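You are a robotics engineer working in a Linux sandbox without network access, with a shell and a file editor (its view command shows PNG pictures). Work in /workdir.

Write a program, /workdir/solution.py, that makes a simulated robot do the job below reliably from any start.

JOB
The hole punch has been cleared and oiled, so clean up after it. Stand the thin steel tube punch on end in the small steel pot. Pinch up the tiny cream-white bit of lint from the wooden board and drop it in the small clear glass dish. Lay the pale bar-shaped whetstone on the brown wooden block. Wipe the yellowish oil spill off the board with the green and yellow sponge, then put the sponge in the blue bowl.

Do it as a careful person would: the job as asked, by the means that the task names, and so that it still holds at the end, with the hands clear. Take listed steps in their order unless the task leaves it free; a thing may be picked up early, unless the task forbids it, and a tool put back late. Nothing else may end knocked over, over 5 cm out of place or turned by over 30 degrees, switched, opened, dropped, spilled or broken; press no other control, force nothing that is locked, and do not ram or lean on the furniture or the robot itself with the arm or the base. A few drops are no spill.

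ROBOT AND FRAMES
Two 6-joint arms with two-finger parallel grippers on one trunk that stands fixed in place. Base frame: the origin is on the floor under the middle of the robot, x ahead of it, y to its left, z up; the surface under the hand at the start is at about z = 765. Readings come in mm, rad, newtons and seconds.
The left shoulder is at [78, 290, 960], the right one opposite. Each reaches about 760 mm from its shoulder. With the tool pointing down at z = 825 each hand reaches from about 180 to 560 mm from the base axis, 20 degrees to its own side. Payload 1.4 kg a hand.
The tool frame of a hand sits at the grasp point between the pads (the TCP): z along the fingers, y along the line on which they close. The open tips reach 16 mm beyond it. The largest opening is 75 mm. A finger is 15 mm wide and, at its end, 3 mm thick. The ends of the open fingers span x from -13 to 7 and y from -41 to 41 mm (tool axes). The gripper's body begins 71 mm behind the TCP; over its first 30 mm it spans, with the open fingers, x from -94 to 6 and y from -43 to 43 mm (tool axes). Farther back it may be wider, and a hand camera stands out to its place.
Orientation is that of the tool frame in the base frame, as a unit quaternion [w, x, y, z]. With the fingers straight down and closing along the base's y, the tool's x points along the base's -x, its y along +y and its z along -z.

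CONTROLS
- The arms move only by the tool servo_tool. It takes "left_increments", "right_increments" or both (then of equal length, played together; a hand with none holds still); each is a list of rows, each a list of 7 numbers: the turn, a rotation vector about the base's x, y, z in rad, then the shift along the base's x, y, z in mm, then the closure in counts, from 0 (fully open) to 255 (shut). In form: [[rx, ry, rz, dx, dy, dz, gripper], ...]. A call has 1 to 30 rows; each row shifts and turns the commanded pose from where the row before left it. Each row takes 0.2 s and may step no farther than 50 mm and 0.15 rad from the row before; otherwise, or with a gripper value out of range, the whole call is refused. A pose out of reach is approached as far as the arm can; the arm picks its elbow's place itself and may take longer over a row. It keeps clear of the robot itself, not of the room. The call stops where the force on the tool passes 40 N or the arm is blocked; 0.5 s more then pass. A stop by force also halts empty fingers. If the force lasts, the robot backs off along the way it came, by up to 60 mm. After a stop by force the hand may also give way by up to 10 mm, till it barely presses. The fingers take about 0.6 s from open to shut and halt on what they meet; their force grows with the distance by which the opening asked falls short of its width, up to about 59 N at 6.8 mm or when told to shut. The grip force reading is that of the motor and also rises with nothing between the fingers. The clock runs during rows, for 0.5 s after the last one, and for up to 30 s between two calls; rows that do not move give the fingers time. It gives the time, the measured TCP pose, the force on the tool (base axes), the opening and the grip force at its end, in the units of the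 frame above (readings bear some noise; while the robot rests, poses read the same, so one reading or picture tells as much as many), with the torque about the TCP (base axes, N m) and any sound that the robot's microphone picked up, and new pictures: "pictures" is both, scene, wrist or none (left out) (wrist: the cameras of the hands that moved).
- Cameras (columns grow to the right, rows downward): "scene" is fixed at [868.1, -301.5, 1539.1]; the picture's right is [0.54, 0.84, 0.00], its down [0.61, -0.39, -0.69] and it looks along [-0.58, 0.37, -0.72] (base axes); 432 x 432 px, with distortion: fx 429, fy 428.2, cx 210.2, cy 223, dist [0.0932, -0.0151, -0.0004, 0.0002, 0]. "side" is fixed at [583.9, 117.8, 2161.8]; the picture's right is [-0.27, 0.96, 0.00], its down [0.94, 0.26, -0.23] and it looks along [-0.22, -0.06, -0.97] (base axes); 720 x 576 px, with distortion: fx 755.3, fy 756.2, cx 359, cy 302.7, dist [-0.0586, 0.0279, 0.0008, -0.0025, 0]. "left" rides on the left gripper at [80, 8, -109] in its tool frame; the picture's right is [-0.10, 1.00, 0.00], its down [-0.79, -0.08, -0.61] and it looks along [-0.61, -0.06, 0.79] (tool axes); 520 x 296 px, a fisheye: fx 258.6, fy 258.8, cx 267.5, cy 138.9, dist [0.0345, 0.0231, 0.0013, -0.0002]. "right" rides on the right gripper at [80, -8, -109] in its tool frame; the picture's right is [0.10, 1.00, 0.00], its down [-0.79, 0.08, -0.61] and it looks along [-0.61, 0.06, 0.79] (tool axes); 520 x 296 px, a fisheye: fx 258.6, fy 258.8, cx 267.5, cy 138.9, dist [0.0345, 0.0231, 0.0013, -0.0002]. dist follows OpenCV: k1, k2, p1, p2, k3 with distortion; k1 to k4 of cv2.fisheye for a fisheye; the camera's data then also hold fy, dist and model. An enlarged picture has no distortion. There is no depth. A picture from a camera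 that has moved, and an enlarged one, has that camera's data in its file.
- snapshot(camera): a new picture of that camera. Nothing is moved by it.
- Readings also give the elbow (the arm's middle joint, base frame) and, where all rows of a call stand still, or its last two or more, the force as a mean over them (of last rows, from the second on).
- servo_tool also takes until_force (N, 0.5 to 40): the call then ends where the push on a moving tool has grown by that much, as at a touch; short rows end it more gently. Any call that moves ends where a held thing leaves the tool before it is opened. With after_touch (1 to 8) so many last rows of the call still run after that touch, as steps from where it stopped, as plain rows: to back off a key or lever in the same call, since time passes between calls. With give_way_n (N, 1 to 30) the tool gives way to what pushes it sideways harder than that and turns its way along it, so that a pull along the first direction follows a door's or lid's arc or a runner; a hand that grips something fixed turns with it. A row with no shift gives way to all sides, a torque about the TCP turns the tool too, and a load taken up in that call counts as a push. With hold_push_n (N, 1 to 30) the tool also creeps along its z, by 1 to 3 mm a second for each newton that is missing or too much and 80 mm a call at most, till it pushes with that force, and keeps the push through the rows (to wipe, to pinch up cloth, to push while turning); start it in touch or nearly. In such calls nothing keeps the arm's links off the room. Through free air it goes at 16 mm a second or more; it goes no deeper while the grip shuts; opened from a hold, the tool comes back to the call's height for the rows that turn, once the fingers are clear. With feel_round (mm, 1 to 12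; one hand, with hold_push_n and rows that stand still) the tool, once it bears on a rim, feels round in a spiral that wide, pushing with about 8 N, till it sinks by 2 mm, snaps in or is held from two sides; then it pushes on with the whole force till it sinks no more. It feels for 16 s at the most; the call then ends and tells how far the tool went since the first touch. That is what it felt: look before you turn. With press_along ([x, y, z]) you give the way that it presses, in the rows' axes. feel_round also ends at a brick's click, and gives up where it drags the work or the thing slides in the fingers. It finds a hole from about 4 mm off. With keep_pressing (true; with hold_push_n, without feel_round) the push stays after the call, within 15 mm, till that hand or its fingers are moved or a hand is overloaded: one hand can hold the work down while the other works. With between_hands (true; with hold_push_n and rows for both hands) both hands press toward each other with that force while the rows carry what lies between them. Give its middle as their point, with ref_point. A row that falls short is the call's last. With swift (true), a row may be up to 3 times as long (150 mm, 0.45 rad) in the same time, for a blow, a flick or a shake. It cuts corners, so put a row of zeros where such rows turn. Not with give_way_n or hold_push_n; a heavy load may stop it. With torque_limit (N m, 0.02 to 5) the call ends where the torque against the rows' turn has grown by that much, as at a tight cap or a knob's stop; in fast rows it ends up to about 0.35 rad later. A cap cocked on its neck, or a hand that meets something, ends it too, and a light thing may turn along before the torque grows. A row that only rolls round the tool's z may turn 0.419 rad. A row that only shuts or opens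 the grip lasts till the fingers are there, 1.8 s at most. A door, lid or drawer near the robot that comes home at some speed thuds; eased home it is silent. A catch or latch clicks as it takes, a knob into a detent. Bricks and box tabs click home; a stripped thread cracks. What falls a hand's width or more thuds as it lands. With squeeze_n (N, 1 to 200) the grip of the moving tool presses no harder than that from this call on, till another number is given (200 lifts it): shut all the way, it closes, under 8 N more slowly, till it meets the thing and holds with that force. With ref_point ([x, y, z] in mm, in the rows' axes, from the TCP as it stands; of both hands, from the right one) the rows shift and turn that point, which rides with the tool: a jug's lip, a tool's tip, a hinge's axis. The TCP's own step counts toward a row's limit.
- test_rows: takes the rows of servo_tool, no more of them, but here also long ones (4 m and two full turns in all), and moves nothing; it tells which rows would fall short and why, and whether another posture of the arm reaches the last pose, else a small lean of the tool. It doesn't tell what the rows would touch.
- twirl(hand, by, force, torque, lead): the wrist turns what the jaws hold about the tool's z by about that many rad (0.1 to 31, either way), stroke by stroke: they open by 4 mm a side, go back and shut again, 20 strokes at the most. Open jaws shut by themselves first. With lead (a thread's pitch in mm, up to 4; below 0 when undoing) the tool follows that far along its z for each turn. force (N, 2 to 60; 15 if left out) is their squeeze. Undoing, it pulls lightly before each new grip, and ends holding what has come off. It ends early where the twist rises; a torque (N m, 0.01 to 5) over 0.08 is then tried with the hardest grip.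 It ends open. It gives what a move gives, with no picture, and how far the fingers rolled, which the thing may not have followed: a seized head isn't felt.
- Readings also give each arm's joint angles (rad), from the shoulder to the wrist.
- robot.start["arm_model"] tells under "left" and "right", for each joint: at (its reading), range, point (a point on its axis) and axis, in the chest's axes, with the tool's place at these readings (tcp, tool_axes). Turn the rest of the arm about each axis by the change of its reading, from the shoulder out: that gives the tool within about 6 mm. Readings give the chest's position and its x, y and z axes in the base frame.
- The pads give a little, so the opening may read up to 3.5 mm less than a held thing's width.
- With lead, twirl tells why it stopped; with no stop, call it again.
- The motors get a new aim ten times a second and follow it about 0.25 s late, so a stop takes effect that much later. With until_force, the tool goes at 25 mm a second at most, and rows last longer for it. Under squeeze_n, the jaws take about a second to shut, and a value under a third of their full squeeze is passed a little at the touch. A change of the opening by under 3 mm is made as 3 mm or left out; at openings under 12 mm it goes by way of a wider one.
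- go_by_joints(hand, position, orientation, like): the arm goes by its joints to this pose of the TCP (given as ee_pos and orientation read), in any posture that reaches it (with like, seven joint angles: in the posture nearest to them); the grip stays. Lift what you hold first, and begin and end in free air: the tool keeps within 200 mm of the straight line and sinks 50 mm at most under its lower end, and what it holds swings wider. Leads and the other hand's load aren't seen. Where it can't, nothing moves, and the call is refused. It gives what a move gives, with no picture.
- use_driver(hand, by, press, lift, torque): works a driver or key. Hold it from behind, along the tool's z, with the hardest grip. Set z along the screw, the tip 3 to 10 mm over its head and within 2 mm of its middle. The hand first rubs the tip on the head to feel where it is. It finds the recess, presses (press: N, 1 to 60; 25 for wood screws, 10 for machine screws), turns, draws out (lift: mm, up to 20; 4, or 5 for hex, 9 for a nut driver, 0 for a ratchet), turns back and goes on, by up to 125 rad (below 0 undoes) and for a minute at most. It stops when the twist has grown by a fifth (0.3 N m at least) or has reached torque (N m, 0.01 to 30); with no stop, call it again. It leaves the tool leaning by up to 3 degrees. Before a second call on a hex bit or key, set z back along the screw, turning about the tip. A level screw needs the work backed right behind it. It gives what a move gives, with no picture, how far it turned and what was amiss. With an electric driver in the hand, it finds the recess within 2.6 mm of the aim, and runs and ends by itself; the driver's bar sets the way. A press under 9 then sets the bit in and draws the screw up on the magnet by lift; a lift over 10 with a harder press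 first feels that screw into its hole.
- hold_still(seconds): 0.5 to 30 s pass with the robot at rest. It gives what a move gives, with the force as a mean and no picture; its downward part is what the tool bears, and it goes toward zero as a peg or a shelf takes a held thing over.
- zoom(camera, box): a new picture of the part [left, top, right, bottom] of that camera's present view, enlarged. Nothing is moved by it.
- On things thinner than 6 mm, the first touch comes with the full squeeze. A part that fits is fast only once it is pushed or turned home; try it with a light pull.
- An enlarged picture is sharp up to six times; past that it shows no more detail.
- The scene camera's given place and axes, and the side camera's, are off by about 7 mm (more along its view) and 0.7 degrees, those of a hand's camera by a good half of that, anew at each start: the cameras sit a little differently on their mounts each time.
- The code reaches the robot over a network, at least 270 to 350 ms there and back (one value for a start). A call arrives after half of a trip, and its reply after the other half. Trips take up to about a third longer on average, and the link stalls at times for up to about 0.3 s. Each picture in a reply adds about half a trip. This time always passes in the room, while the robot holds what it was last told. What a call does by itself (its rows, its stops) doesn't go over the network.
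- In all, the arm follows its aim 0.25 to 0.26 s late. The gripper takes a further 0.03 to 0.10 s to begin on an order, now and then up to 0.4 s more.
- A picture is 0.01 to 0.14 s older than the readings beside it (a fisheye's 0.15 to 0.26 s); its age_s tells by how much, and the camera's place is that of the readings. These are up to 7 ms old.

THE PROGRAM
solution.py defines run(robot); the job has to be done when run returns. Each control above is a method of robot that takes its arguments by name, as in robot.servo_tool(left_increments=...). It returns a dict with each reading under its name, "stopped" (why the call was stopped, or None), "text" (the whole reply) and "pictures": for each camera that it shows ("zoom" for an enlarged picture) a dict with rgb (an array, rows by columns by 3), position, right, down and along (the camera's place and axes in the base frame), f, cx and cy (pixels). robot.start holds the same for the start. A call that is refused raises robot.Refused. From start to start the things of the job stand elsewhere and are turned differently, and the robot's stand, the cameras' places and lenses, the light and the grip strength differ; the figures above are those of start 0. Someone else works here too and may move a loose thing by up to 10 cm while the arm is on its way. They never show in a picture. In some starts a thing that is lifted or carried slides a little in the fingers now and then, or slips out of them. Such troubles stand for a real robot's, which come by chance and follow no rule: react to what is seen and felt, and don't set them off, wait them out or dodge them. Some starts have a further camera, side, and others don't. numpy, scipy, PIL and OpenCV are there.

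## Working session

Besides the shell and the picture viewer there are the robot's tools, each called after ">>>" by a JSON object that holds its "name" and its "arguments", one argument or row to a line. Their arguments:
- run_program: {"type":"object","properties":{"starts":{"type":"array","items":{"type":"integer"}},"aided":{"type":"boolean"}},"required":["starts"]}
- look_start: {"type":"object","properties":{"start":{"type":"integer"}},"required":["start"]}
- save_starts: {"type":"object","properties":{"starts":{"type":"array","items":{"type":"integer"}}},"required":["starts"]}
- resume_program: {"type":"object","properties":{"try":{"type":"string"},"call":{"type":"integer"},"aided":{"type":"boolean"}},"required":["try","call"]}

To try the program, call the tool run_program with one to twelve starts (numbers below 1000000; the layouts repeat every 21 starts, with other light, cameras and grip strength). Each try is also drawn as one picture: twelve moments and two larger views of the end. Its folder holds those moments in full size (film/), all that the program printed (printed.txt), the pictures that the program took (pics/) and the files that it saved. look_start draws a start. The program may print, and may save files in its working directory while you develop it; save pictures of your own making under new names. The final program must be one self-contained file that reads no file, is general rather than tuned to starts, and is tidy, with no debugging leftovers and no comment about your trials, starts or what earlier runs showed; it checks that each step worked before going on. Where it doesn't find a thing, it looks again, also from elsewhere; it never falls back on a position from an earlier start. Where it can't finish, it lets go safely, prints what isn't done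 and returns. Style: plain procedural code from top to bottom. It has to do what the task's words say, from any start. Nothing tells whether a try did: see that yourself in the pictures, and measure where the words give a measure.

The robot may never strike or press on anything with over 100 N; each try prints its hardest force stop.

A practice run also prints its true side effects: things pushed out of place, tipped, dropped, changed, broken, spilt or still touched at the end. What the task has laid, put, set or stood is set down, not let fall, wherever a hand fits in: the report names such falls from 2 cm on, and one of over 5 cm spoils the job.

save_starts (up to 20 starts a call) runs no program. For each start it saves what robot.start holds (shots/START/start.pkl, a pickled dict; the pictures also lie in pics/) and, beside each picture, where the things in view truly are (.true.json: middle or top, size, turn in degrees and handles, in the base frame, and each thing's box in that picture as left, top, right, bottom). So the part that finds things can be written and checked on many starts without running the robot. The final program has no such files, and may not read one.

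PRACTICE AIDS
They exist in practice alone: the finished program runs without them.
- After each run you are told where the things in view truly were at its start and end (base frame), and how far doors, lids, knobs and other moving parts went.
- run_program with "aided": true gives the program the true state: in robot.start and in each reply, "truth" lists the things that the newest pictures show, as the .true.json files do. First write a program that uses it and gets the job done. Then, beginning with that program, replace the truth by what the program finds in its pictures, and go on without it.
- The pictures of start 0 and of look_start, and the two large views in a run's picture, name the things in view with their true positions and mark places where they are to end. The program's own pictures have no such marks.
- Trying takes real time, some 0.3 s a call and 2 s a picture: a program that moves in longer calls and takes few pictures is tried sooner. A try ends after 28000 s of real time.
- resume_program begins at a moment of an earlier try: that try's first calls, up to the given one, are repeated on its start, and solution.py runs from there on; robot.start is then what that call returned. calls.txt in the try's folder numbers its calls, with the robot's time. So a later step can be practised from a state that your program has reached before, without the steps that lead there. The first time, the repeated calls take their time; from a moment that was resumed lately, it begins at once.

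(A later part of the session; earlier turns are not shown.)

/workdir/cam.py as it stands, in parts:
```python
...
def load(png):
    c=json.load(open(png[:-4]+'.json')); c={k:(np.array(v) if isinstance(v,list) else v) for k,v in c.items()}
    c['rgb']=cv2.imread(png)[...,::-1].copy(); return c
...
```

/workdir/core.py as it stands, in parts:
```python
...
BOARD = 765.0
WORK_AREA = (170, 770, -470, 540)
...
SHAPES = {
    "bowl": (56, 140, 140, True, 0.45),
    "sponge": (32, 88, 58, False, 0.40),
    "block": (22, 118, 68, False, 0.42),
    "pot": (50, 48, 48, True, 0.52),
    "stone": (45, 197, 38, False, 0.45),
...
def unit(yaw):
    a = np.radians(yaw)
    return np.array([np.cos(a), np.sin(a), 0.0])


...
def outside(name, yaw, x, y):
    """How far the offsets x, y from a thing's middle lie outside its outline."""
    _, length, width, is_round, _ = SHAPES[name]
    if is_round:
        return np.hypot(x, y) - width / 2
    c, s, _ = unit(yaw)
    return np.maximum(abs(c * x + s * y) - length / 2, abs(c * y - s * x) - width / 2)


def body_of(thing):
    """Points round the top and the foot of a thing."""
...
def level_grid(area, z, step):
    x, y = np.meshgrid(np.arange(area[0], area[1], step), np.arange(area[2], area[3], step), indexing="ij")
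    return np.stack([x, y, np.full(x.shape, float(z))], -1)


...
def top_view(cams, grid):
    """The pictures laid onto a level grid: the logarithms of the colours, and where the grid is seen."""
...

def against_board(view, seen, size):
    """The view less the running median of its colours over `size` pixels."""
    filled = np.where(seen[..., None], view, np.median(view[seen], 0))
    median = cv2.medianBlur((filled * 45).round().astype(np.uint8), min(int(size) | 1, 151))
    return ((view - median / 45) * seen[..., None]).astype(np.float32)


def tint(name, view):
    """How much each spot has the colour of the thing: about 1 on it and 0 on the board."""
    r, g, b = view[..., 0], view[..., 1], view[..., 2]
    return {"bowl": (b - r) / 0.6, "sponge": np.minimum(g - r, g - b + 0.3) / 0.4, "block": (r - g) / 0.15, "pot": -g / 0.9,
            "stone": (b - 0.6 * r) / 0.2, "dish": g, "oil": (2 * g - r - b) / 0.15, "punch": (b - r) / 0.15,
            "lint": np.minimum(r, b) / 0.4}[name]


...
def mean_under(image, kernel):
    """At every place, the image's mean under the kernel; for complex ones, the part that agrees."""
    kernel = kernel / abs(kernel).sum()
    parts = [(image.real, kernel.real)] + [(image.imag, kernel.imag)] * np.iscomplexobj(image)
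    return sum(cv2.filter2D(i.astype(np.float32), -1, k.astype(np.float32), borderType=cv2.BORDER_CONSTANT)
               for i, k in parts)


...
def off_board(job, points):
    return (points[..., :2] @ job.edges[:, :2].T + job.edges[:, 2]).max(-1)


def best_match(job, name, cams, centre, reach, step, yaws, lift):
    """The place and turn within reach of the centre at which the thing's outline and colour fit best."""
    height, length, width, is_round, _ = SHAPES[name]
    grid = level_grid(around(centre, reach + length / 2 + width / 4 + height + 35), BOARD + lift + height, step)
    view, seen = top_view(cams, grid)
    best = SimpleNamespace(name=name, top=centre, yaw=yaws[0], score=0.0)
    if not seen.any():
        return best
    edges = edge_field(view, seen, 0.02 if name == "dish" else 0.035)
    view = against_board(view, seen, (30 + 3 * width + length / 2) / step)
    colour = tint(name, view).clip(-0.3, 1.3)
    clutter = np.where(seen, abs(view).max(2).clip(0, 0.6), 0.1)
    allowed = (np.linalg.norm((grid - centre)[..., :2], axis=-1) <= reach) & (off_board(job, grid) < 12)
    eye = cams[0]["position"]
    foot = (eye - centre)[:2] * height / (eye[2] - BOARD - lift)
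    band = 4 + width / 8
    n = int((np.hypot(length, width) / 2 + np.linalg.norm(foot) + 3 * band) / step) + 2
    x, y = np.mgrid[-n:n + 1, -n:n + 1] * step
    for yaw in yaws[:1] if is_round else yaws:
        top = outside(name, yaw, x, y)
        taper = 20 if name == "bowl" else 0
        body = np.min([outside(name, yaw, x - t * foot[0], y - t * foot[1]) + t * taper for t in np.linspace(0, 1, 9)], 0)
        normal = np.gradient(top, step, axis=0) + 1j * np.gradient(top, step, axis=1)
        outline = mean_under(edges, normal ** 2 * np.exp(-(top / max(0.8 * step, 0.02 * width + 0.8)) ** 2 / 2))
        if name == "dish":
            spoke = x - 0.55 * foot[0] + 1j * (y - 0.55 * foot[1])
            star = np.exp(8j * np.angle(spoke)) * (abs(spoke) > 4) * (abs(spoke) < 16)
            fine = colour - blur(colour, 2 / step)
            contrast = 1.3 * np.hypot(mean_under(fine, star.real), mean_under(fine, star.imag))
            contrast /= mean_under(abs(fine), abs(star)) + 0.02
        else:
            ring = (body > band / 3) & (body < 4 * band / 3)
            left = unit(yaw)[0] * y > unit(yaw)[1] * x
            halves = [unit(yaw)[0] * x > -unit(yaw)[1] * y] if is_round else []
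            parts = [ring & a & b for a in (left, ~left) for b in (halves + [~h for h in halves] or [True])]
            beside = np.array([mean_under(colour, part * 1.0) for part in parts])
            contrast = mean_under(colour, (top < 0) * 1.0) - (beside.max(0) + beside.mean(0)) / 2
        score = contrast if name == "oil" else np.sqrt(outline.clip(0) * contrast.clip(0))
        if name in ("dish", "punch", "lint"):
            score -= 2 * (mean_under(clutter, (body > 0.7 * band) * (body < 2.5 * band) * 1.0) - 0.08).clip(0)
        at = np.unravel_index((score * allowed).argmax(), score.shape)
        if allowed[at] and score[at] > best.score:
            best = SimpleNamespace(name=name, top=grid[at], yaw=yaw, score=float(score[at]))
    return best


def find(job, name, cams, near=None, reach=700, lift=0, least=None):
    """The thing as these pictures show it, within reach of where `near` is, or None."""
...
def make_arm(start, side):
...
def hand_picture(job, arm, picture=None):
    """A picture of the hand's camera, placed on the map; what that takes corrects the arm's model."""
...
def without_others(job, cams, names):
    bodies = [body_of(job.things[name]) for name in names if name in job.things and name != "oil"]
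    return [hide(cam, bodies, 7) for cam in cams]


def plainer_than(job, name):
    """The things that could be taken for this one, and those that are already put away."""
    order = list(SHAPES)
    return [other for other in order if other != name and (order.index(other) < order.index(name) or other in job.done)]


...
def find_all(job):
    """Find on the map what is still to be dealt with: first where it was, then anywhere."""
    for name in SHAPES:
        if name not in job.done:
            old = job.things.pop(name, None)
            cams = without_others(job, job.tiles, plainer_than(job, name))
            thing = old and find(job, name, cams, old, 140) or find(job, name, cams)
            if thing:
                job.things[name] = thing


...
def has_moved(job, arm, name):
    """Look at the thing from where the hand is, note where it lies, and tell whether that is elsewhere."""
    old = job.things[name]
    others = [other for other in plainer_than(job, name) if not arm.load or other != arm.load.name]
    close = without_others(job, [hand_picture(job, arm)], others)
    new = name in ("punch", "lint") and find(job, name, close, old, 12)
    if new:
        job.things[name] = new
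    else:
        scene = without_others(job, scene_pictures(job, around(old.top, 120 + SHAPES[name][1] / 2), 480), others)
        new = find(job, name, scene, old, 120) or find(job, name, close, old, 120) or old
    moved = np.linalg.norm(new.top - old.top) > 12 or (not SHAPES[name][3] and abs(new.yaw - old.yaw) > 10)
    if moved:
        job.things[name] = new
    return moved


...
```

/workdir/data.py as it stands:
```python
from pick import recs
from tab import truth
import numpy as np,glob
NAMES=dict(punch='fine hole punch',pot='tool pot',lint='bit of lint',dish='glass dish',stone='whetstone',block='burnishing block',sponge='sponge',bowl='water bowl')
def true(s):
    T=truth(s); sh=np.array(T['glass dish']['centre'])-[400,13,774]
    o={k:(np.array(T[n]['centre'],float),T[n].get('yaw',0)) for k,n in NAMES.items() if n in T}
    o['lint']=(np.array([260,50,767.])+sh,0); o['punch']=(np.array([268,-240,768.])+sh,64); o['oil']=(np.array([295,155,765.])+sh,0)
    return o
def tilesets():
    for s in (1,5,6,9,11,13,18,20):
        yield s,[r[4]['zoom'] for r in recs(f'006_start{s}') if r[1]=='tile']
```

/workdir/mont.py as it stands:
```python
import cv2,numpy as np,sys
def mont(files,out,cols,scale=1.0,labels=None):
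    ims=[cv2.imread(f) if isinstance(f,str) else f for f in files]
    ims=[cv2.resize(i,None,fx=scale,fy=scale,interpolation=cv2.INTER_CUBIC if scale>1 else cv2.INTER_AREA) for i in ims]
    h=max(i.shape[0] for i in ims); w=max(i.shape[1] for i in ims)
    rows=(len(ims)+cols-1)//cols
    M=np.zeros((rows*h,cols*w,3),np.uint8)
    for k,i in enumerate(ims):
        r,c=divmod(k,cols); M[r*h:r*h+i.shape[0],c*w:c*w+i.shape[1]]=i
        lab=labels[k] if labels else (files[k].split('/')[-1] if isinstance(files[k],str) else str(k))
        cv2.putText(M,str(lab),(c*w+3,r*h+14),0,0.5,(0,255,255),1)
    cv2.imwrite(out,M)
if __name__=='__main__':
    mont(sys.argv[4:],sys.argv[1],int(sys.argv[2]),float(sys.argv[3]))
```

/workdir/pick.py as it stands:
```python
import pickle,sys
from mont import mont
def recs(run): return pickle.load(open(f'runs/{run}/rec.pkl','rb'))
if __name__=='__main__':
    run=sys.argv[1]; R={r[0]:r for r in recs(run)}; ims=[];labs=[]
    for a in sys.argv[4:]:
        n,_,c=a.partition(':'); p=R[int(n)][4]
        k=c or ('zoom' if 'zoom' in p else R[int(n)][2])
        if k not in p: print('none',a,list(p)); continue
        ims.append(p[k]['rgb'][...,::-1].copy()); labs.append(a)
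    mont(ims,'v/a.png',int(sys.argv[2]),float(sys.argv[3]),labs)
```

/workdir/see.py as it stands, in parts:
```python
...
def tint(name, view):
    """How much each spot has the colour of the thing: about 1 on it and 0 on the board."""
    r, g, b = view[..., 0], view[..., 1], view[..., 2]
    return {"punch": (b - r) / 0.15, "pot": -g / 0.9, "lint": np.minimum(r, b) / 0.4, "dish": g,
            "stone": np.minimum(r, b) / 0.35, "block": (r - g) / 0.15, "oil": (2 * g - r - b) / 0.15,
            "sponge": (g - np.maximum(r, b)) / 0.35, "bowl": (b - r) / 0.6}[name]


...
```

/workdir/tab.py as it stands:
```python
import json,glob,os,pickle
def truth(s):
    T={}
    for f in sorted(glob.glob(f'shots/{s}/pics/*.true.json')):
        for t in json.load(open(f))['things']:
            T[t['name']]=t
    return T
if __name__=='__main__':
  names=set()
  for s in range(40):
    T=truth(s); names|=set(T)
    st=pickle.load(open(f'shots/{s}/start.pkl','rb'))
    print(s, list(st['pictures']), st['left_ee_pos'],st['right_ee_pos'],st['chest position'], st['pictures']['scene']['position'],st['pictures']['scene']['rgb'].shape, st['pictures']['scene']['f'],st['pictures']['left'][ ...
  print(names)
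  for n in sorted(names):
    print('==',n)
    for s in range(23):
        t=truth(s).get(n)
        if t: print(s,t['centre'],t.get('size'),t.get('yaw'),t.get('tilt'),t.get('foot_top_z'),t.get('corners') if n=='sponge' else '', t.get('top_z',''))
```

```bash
        raise Setback(f"the {how.goal} does not stay in its place")
    settle(job, arm, place + how.rise * UP, axes, 12, 4)
    settle(job, arm, place + how.rise / 2 * UP, axes, 10, 4)
    move(job, arm, place, axes, 8)
    if pose(job, arm)[0][2] > place[2] + 5:
        move(job, arm, place, axes, 8)
    if how.weight:
        move(job, arm, *pose(job, arm), 8, 0)
        if abs(pose(job, arm)[0][2] - place[2]) > 15:
            move(job, arm, place + how.rise * UP, axes, 12, how.weight)
            raise Setback(f"the {name} does not come to rest on the {how.goal}")
    let_go(job, arm, how.release)
    job.things[name].top = np.r_[job.things[how.goal].top[:2], BOARD + how.rest + SHAPES[name][0]]


def oil_spots(job, cams):
    """The spots on and near the spill that still have the colour of oil, and the share of it that is in view."""
    spill = job.things["oil"].top
    grid = level_grid(around(spill, 130), BOARD, 2)
    view, seen = top_view(without_others(job, cams, ["bowl"]), grid)
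    distance = np.linalg.norm(grid - spill, axis=-1)
    if not seen.any():
        return np.zeros((0, 3)), 0
    oily = blur(tint("oil", against_board(view, seen, 100)), 1) > 0.45
    oily = cv2.morphologyEx(oily.astype(np.uint8), cv2.MORPH_OPEN, np.ones((3, 3))) > 0
    return grid[oily & (distance < 58)], seen[distance < 42].mean()


def wipe(job, arm):
    """Rub the sponge over the spill, there and back, until the scene camera shows no more oil."""
    centre = job.things["oil"].top
    eye = job.robot.start["pictures"]["scene"]["position"]
    away = (centre - eye) * [1, 1, 0] / np.linalg.norm((centre - eye)[:2])
    points = tool_points(arm, job.now[arm.side + "_width"], arm.load)
    for _ in range(5):
        ways = []
        for swing, side in itertools.product(range(-60, 61, 15), (1, -1)):
            heading = bearing(arm, centre) + swing
            axes = facing(heading, arm.load.pitch)
            spots = np.array([centre + u * unit(heading) + side * v * unit(heading + 90)
                              for u, v in ((-13, 68), (-13, -55), (13, -55), (13, 55))])
            poses = [(spot - axes @ arm.load.anchor, axes) for spot in spots]
            cost = strain(job, arm, poses, 30, points, ("sponge",)).max() + 0.1 * (off_board(job, spots) + 50).clip(0).max()
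            ways.append((cost + 0.004 * abs(swing), [place for place, _ in poses], axes))
        _, places, axes = min(ways, key=lambda way: way[0])
        travel(job, arm, places[0] + 25 * UP, axes)
        settle(job, arm, places[0] + 8 * UP, axes, 10, 4)
        move(job, arm, places[0] - 5 * UP, axes, 6)
        steps = [np.r_[0, 0, 0, (b - a) / n] for a, b, n in zip(places, places[1:], (12, 3, 11)) for _ in range(n)]
        servo(job, arm, steps, hold_push_n=5, press_along=[0, 0, -1])
        move(job, arm, pose(job, arm)[0] + 30 * UP, axes, 12)
        for height in (90, 140):
            travel(job, arm, job.things["oil"].top + 25 * away + height * UP - axes @ arm.load.anchor, axes)
            left, in_view = oil_spots(job, scene_pictures(job, around(job.things["oil"].top, 110), 480))
            if in_view > 0.95:
                break
        if len(left) < 8 and in_view > 0.7:
            job.done.add("oil")
            return
        centre = left.mean(0) if len(left) else centre


def recover(job):
    """After a setback: put back what a hand still holds, and get the fingers open and off the board."""
    for arm in job.arms:
        try:
            if arm.load:
                place, axes = arm.load.taken
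                travel(job, arm, place + 30 * UP, axes)
                settle(job, arm, place + 3 * UP, axes, 8, 4)
                move(job, arm, *pose(job, arm), 8, 0)
        except Setback as trouble:
            print("While putting back:", trouble)
        try:
            if arm.opening < 75 or pose(job, arm)[0][2] < BOARD + 80:
                let_go(job, arm, min(75, job.now[arm.side + "_width"] + 22))
        except Setback as trouble:
            print("While drawing back:", trouble)


def rod_in_pot(job):
    """Whether a thin bright line crosses the dark mouth of the pot."""
    pot = job.things["pot"].top
    grid = level_grid(around(pot, 35), pot[2], 1)
    light = top_view(job.tiles, grid)[0].mean(2)
    ridge = cv2.morphologyEx(light, cv2.MORPH_TOPHAT, cv2.getStructuringElement(cv2.MORPH_ELLIPSE, (13, 13)))
    return ((ridge > 0.25) & (np.linalg.norm(grid - pot, axis=-1) < 18)).sum() > 25


def is_in_place(job, name):
    """Whether the map shows the thing in or on its goal; if so, both are noted as done."""
    goal = job.things.get(HANDLING[name].goal)
    if goal is None:
        return False
    if name == "punch":
        thing = rod_in_pot(job) and SimpleNamespace(name="pot", top=goal.top + 35 * UP, yaw=0)
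    else:
        reach, lift, least = {"lint": (22, 8, 0.3), "stone": (45, 22, 0.4), "sponge": (40, 19, 0.3)}[name]
        thing = find(job, name, job.tiles, goal, reach, lift, least)
        if thing and name == "stone" and outside("block", goal.yaw, *(thing.top - goal.top)[:2]) > -9:
            thing = None
    if thing:
        job.things[name] = thing
        job.done |= {name, HANDLING[name].goal}
    return bool(thing)


def run(robot):
    job = SimpleNamespace(robot=robot, now=robot.start, things={}, done=set(), tiles=[], edges=None,
                          arms=[make_arm(robot.start, side) for side in ("left", "right")])
    survey(job)
    job.now, parked = robot.start, job.now
    for arm in job.arms:
        hand_picture(job, arm, robot.start["pictures"][arm.side])
    job.now = parked
    for name, how in HANDLING.items():
        for _ in range(5):
            try:
                find_all(job)
                to_wipe = name == "sponge" and "oil" not in job.done
                for needed in [how.goal, name] + ["oil"] * to_wipe:
                    if needed not in job.things:
                        search(job, needed)
                arm = pick_up(job, name)
                if to_wipe:
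                    wipe(job, arm)
                put_down(job, arm)
            except Setback as trouble:
                print(f"Setback with the {name}: {trouble}")
                recover(job)
            survey(job)
            if is_in_place(job, name):
                break
    undone = [f"the {name} is not at the {how.goal}" for name, how in HANDLING.items() if name not in job.done]
    undone += ["the oil is not wiped up"] * ("oil" not in job.done)
    print("Not done: " + "; ".join(undone) if undone else "All done.")
E
cat > d5.py <<'E'
from core import *
from data import *
import sys,time,pickle
np.set_printoptions(suppress=True,linewidth=200,precision=2)
OUT={}
for s,T in tilesets():
    R=recs(f'006_start{s}'); st=dict(R[0][3],pictures=R[0][4]); t=time.time()
    job=SimpleNamespace(now=st,things={},done=set(),tiles=T,edges=board_edges(T),arms=[make_arm(st,h) for h in('left','right')])
    find_all(job); tr=true(s); out=f'{s:2d} {time.time()-t:.0f}s '
    pickle.dump((job.things,job.edges),open(f'v/found{s}.pkl','wb'))
    off=np.median([(t.top-tr[n][0])[:2] for n,t in job.things.items()],0)
    for n in SHAPES:
        t=job.things.get(n)
        if not t: out+=f'{n} NONE | '; continue
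        cams=without_others(job,T,plainer_than(job,n)+[n]) if n!='oil' else None
        f=cams and find(job,n,cams,least=0.01)
        out+=f'{n} {t.score:.2f}/{f.score if f else 0:.2f} {np.linalg.norm((t.top-tr[n][0])[:2]-off):.0f}'+('' if SHAPES[n][3] or n=='sponge' else f' {(t.yaw-tr[n][1]+90)%180-90:.0f}d')+' | '
    print(out,flush=True)
E
python d5.py
```

```text
 1 10s bowl 0.91/0.17 1 | sponge 0.44/0.00 5 | block 0.90/0.44 0 1d | pot 0.69/0.49 4 | stone 0.88/0.57 1 0d | dish 0.57/0.30 1 | oil 0.95/0.00 6 | punch 0.70/0.52 5 -1d | lint 0.85/0.32 1 | 
 5 9s bowl 0.82/0.10 0 | sponge 0.64/0.26 2 | block 0.56/0.33 3 0d | pot 0.93/0.62 4 | stone 0.60/0.27 1 2d | dish 0.45/0.28 1 | oil 0.97/0.00 6 | punch 0.57/0.38 2 2d | lint 0.70/0.34 2 | 
 6 10s bowl 0.90/0.00 8 | sponge 0.52/0.21 11 | block 0.84/0.40 4 2d | pot 0.69/0.49 3 | stone 0.82/0.48 5 2d | dish 0.57/0.20 0 | oil 0.81/0.00 5 | punch 0.80/0.33 18 -1d | lint 0.83/0.23 9 | 
 9 10s bowl 0.92/0.10 5 | sponge 0.65/0.14 0 | block 0.83/0.40 6 2d | pot 0.80/0.13 2 | stone 0.75/0.53 7 0d | dish 0.44/0.21 2 | oil 0.96/0.00 8 | punch 0.67/0.59 1 0d | lint 0.92/0.42 0 | 
11 9s bowl 0.72/0.07 13 | sponge 0.43/0.20 10 | block 0.90/0.39 4 0d | pot 0.73/0.52 10 | stone 0.71/0.51 5 2d | dish 0.50/0.24 0 | oil 0.96/0.00 12 | punch 0.67/0.39 8 -1d | lint 0.76/0.36 1 | 
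13 9s bowl 0.87/0.21 6 | sponge 0.41/0.23 5 | block 0.97/0.49 1 -2d | pot 0.99/0.43 8 | stone 0.81/0.56 2 -2d | dish 0.51/0.17 2 | oil 1.03/0.00 5 | punch 0.83/0.34 11 -1d | lint 0.72/0.38 4 | 
18 10s bowl 0.85/0.21 2 | sponge 0.42/0.23 6 | block 0.75/0.39 2 0d | pot 0.78/0.36 0 | stone 0.68/0.48 2 0d | dish 0.55/0.18 1 | oil 0.88/0.00 6 | punch 0.68/0.45 6 0d | lint 0.59/0.34 3 | 
20 9s bowl 0.92/0.15 3 | sponge 0.58/0.22 5 | block 0.87/0.25 5 2d | pot 0.71/0.40 6 | stone 0.94/0.54 2 2d | dish 0.60/0.19 2 | oil 0.89/0.00 6 | punch 0.67/0.38 13 0d | lint 0.80/0.11 1 | 
```

```bash
cd /workdir; sed -i 's|"sponge": (g - np.maximum(r, b)) / 0.35|"sponge": np.minimum(g - r, g - b + 0.3) / 0.4|' core.py; cat > d6.py <<'E'
from core import *
from data import *
from mont import mont
import sys,time,pickle
ims={};
for s,T in tilesets():
    things,edges=pickle.load(open(f'v/found{s}.pkl','rb'))
    job=SimpleNamespace(things=things,done=set(),tiles=T,edges=edges)
    for n in('punch','lint','stone','block','pot'):
        f=find(job,n,without_others(job,T,plainer_than(job,n)+[n]),least=0.01)
        h=dict(stone=150,block=120).get(n,70)
        v,_=top_view(T,level_grid((f.top[0]-h,f.top[0]+h,f.top[1]-h,f.top[1]+h),f.top[2],h/90))
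        im=(np.exp(v)-10).clip(0,255).astype(np.uint8)[:180,:180,::-1].copy()
        P=((body_of(f)[:,:2]-f.top[:2])*90/h+90).astype(np.int32)[:,::-1].copy(); cv2.polylines(im,[cv2.convexHull(P)],True,(0,0,255))
        ims.setdefault(n,[]).append((im,f'{s} {f.score:.2f}'))
    v,_=top_view(T,level_grid(WORK_AREA,BOARD,6)); G=level_grid(WORK_AREA,BOARD,6)
    im=(np.exp(v)-10).clip(0,255).astype(np.uint8)[...,::-1].copy(); im[off_board(job,G)>0]//=np.array([3,3,1],np.uint8)
    ims.setdefault('b',[]).append((im,s))
A=[x for v in ims.values() for x in v]
mont([a for a,_ in A],'v/a.png',8,1,[b for _,b in A])
E
python d6.py
```

```text
(no output)
```

View /workdir/v/a.png

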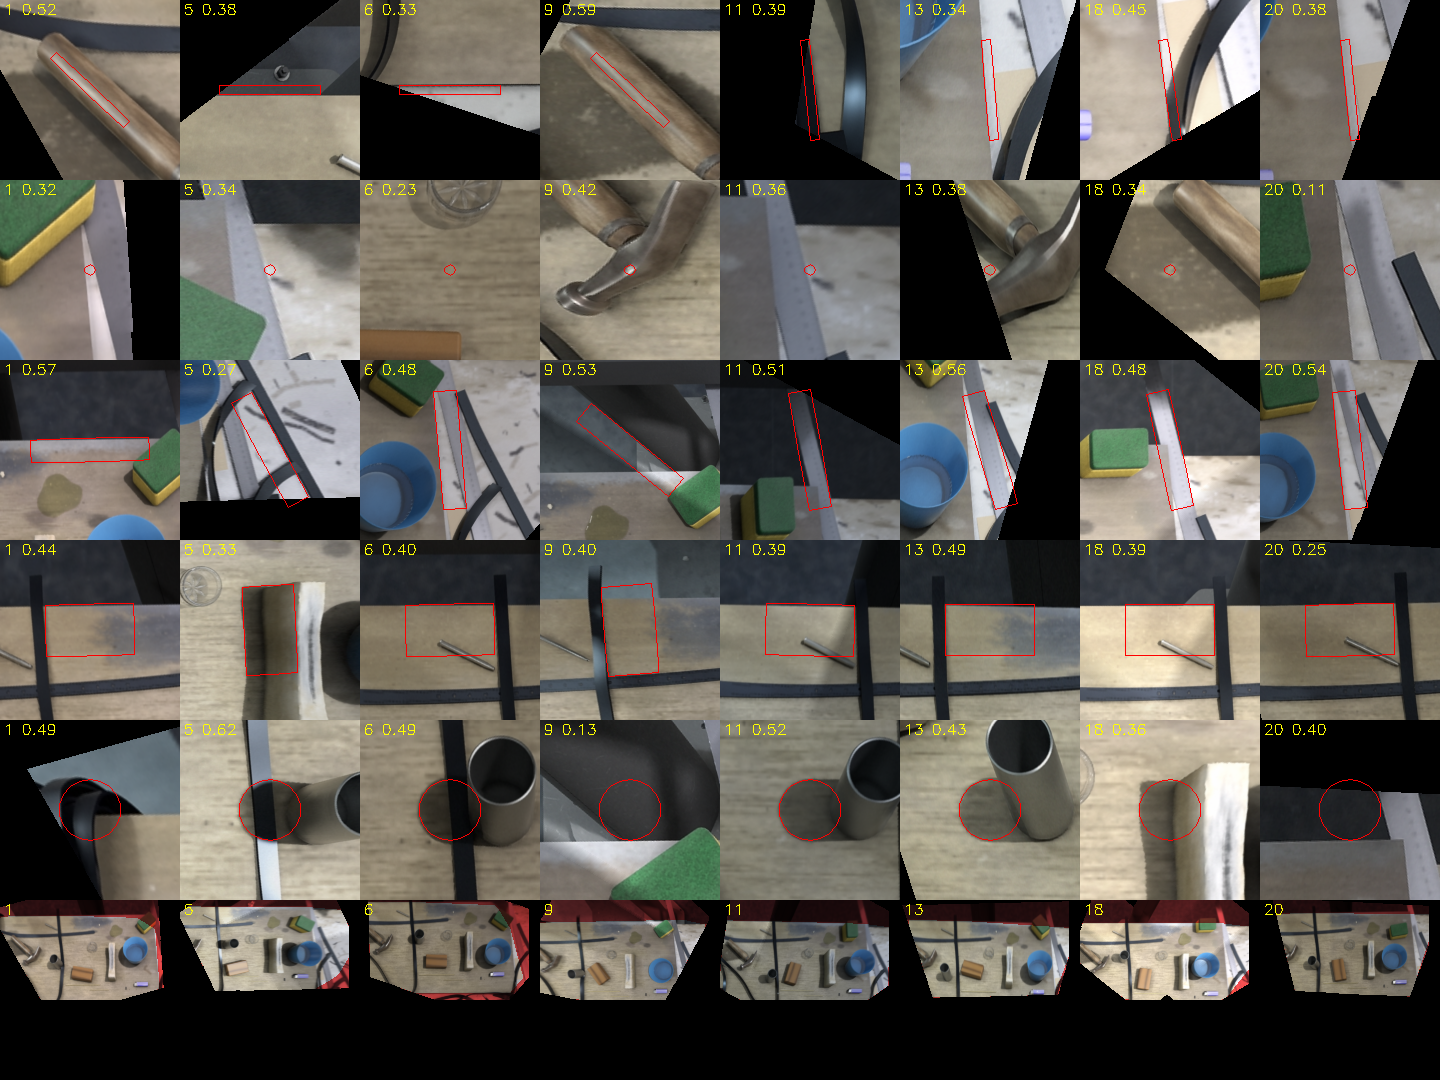

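```bash
cd /workdir; python - <<'E'
s=open('core.py').read()
s=s.replace('''def against_board(view, seen, size):
    """The view less the running median of its colours over `size` pixels."""
    filled = np.where(seen[..., None], view, np.median(view[seen], 0))
''','''def against_board(view, seen, board, size):
    """The view less the running median of the board's colours over `size` pixels."""
    board = board & seen if (board & seen).any() else seen
    filled = np.where(board[..., None], view, np.median(view[board], 0))
''')
s=s.replace('''    view = against_board(view, seen, (30 + 3 * width + length / 2) / step)
    colour = tint(name, view).clip(-0.3, 1.3)
    clutter = np.where(seen, abs(view).max(2).clip(0, 0.6), 0.1)
    allowed = (np.linalg.norm((grid - centre)[..., :2], axis=-1) <= reach) & (off_board(job, grid) < 12)
''','''    board = off_board(job, grid) < 8
    view = against_board(view, seen, board, (30 + 3 * width + 1.5 * length) / step)
    colour = tint(name, view).clip(-0.15, 1.3)
    clutter = np.where(seen, np.maximum(abs(view[..., 1]), 3 * abs(view[..., 0] - view[..., 1])).clip(0, 0.6), 0.12)
    allowed = board & (np.linalg.norm((grid - centre)[..., :2], axis=-1) <= reach)
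''')
s=s.replace('''        top = outside(name, yaw, x, y)
''','''        c, s, _ = unit(yaw)
        along, across = c * x + s * y, c * y - s * x
        top = outside(name, yaw, x, y)
''')
s=s.replace('''            left = unit(yaw)[0] * y > unit(yaw)[1] * x
            halves = [unit(yaw)[0] * x > -unit(yaw)[1] * y] if is_round else []
            parts = [ring & a & b for a in (left, ~left) for b in (halves + [~h for h in halves] or [True])]
            beside = np.array([mean_under(colour, part * 1.0) for part in parts])
''','''            sector = (across > 0) + 2 * (along > 0) * is_round
            beside = np.array([mean_under(colour, ring * (sector == k) * 1.0) for k in np.unique(sector)])
''')
s=s.replace('''        if name in ("dish", "punch", "lint"):
            score -= 2 * (mean_under(clutter, (body > 0.7 * band) * (body < 2.5 * band) * 1.0) - 0.08).clip(0)
''','''        if name == "stone":
            streak = (abs(along) < 50) * (abs(across) < 14) * np.where(abs(across) < 4.5, -2.1, 1)
            score *= 0.7 + 0.3 * (mean_under(view[..., 1], streak) / 0.06).clip(0, 1)
        if name in ("dish", "punch", "lint"):
            score -= 2 * (mean_under(clutter, (body > 0.7 * band) * (body < 3 * band) * 1.0) - 0.1).clip(0)
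''')
s=s.replace('''against_board(view, seen, 100))''','''against_board(view, seen, off_board(job, grid) < 0, 100))''')
s=s.replace('''            thing = old and find(job, name, cams, old, 140) or find(job, name, cams)
            if thing:
                job.things[name] = thing
''','''            nearby, anywhere = old and find(job, name, cams, old, 140), find(job, name, cams)
            if nearby or anywhere:
                job.things[name] = anywhere if anywhere and (not nearby or anywhere.score > nearby.score + 0.1) else nearby
''')
s=s.replace('''    """Find on the map what is still to be dealt with: first where it was, then anywhere."""''','''    """Find on the map what is still to be dealt with; a match near where it was counts for more."""''')
s=s.replace('''        new = find(job, name, scene, old, 120) or find(job, name, close, old, 120) or old
''','''        least = max(SHAPES[name][4], 0.72 * old.score)
        new = find(job, name, scene, old, 120, 0, least) or find(job, name, close, old, 120, 0, least) or old
''')
open('core.py','w').write(s)
E
python d5.py
cat > d7.py <<'E'
import core
from core import *
from data import *
import sys,time,pickle
np.set_printoptions(suppress=True,linewidth=200,precision=0)
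reg=core.register; last={}
def spy(*a):
    last['c']=reg(*a); return last['c']
core.register=spy
for s,T in tilesets():
    R=recs(f'006_start{s}'); st=dict(R[0][3],pictures=R[0][4]); t=time.time()
    things,edges=pickle.load(open(f'v/found{s}.pkl','rb'))
    job=SimpleNamespace(now=st,things=things,done=set(),tiles=T,edges=edges,arms=[make_arm(st,h) for h in('left','right')])
    A={a.side:a for a in job.arms}; out=f'{s}: '
    def f():
        c=last['c']; return 'FAIL' if c is None else f'{np.linalg.norm(c[:2]):.0f},{c[2]:.0f},{np.degrees(np.linalg.norm(c[3:])):.1f}'
    for a in job.arms: hand_picture(job,a,st['pictures'][a.side]); out+=f'{a.side[0]}0 {f()} m{a.mount_score:.2f} | '
    for r in R:
        tag=r[1].split()[0]
        if tag in('start','tile') or not r[4]: continue
        job.now=r[3]; cam=hand_picture(job,A[r[2]],r[4][r[2]]); n=tag.rstrip('2')
        w=find(job,n,without_others(job,[cam],plainer_than(job,n)),things[n],25,least=.01)
        out+=f'{tag} {f()} ['+(f'{w.score:.2f} {np.linalg.norm(w.top-things[n].top):.0f}' if w else '-')+'] '
    print(out,[round(float(a.mount_score),2) for a in job.arms],f'{time.time()-t:.0f}s',flush=True)
E
python d7.py
```

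```text
 1 9s bowl 0.91/0.17 1 | sponge 0.71/0.24 5 | block 0.89/0.14 0 1d | pot 0.68/0.49 4 | stone 0.84/0.47 1 0d | dish 0.56/0.22 1 | oil 0.93/0.00 8 | punch 0.73/0.50 4 -1d | lint 0.85/0.34 1 | 
 5 8s bowl 0.82/0.13 0 | sponge 0.75/0.20 2 | block 0.56/0.31 3 0d | pot 0.93/0.62 4 | stone 0.59/0.38 3 2d | dish 0.43/0.16 1 | oil 0.95/0.00 6 | punch 0.60/0.37 2 2d | lint 0.69/0.38 2 | 
 6 10s bowl 0.87/0.11 8 | sponge 0.63/0.24 14 | block 0.84/0.15 4 2d | pot 0.69/0.48 5 | stone 0.79/0.37 5 2d | dish 0.55/0.24 0 | oil 0.89/0.00 6 | punch 0.81/0.40 18 -1d | lint 0.82/0.27 9 | 
 9 10s bowl 0.92/0.10 5 | sponge 0.72/0.13 0 | block 0.83/0.21 6 2d | pot 0.80/0.28 2 | stone 0.73/0.37 7 0d | dish 0.44/0.20 2 | oil 0.75/0.00 8 | punch 0.67/0.44 1 0d | lint 0.92/0.44 0 | 
11 9s bowl 0.72/0.17 13 | sponge 0.76/0.24 10 | block 0.90/0.24 4 0d | pot 0.73/0.52 10 | stone 0.68/0.45 5 2d | dish 0.52/0.23 0 | oil 0.91/0.00 11 | punch 0.54/0.51 7 -2d | lint 0.76/0.36 1 | 
13 8s bowl 0.88/0.17 6 | sponge 0.66/0.13 5 | block 0.96/0.22 1 -2d | pot 0.99/0.43 8 | stone 0.78/0.43 2 -2d | dish 0.53/0.21 2 | oil 0.88/0.00 3 | punch 0.87/0.46 10 -2d | lint 0.71/0.34 4 | 
18 9s bowl 0.85/0.13 2 | sponge 0.64/0.19 6 | block 0.76/0.27 2 0d | pot 0.78/0.35 0 | stone 0.66/0.44 2 0d | dish 0.54/0.18 0 | oil 0.89/0.00 6 | punch 0.61/0.49 6 0d | lint 0.59/0.26 3 | 
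20 9s bowl 0.92/0.15 2 | sponge 0.73/0.21 5 | block 0.87/0.20 5 2d | pot 0.71/0.40 7 | stone 0.87/0.45 2 2d | dish 0.59/0.18 2 | oil 0.82/0.00 10 | punch 0.71/0.41 14 0d | lint 0.79/0.21 2 | 
1: l0 25,-3,3.5 m0.84 | r0 20,-5,3.6 m0.89 | punch 8,0,1.1 [0.48 3] punch2 1,0,0.9 [0.23 4] pot 7,1,3.1 [0.89 4] lint 3,-0,0.7 [0.88 1] lint2 2,2,0.8 [0.69 2] dish 5,-3,0.5 [0.50 3] block 2,-0,0.2 [0.81 4] stone 4,-3,0.4 [0.61 3] bowl 4,2,0.6 [0.66 3] sponge 3,-0,0.6 [0.70 0]  [0.86, 0.89] 10s
5: l0 12,-8,2.2 m0.87 | r0 2,-3,3.5 m0.72 | punch 2,-0,1.7 [0.46 2] punch2 0,1,0.9 [0.36 2] pot 5,-7,1.9 [0.94 1] lint 5,5,1.9 [0.80 0] lint2 3,1,1.2 [0.72 2] dish 8,-2,0.9 [0.39 2] block 4,-0,1.1 [0.85 3] stone 16,-17,2.0 [0.49 35] bowl 17,9,0.6 [0.61 6] sponge 13,3,1.1 [0.85 2]  [0.87, 0.87] 11s
6: l0 21,9,2.6 m0.81 | r0 30,4,3.3 m0.85 | punch 10,1,2.1 [0.60 3] punch2 4,-0,1.3 [0.31 2] pot 6,-5,3.2 [0.76 1] lint 6,-4,1.7 [0.95 1] lint2 4,4,2.0 [0.81 2] dish 1,-9,1.0 [0.41 3] block 6,1,0.6 [0.85 1] stone 2,0,1.1 [0.71 3] bowl 4,3,0.7 [0.74 1] sponge 2,5,1.3 [0.52 4]  [0.81, 0.88] 11s
9: l0 6,-6,2.1 m0.89 | r0 16,-8,6.4 m0.77 | punch 7,-3,1.8 [0.47 2] punch2 4,8,0.4 [0.29 2] pot FAIL [0.07 19] lint 13,3,2.5 [0.81 0] lint2 9,10,2.6 [0.53 1] dish 10,-18,0.9 [-] block 4,13,2.2 [0.64 5] stone 3,-6,0.4 [0.41 5] bowl 23,-10,4.0 [0.57 1] sponge FAIL [-]  [0.89, 0.84] 10s
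11: l0 10,-13,3.4 m0.81 | r0 10,-6,2.4 m0.52 | punch 14,-1,2.7 [0.54 2] punch2 7,1,2.3 [0.24 2] pot 5,-2,1.2 [-] lint 5,6,1.0 [0.84 1] lint2 2,2,1.4 [0.35 2] dish 9,1,0.4 [0.36 4] block 7,-3,1.5 [0.80 7] stone 9,1,2.6 [0.62 9] bowl 4,3,1.5 [0.59 7] sponge 12,-9,2.0 [0.90 0]  [0.88, 0.9] 12s
13: l0 9,-1,2.9 m0.88 | r0 7,-3,5.9 m0.78 | punch 5,-1,2.3 [0.50 2] punch2 4,1,0.8 [0.23 2] pot 37,-20,7.9 [0.91 3] lint 1,-2,1.0 [0.82 2] lint2 1,1,1.0 [0.63 2] dish 6,-1,0.8 [0.42 3] block 3,-4,1.4 [0.73 6] stone 3,2,1.1 [0.68 3] bowl 3,-1,0.7 [0.63 3] sponge 19,5,2.4 [0.74 2]  [0.88, 0.89] 11s
18: l0 17,-1,4.7 m0.86 | r0 7,1,1.5 m0.81 | punch 4,-2,1.8 [0.55 1] punch2 4,-0,0.5 [0.40 2] pot 3,-1,2.3 [0.94 1] lint 5,-3,1.1 [0.86 1] lint2 2,2,1.0 [0.03 24] dish 12,-11,1.1 [0.32 3] block 31,-9,3.7 [0.36 7] stone 38,36,6.1 [0.62 3] bowl 17,1,8.3 [0.43 35] sponge 44,7,8.1 [0.69 7]  [0.87, 0.85] 12s
20: l0 14,-1,1.3 m0.87 | r0 13,5,2.6 m0.58 | punch 10,-7,0.6 [0.60 6] punch2 3,1,0.5 [0.25 3] pot 6,-2,2.7 [0.89 4] lint 8,-0,1.3 [0.91 1] lint2 4,5,1.2 [0.80 1] dish 3,-7,0.4 [0.51 2] block 9,-7,2.2 [0.87 3] stone 8,2,2.5 [0.74 3] bowl 4,7,1.1 [0.72 3] sponge 4,-2,0.4 [0.72 4]  [0.87, 0.89] 10s
```

```bash
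cd /workdir; sed -i "s/for n in('punch','lint','stone','block','pot')/for n in sys.argv[1:]/" d6.py; python d6.py punch lint
```

```text
(no output)
```

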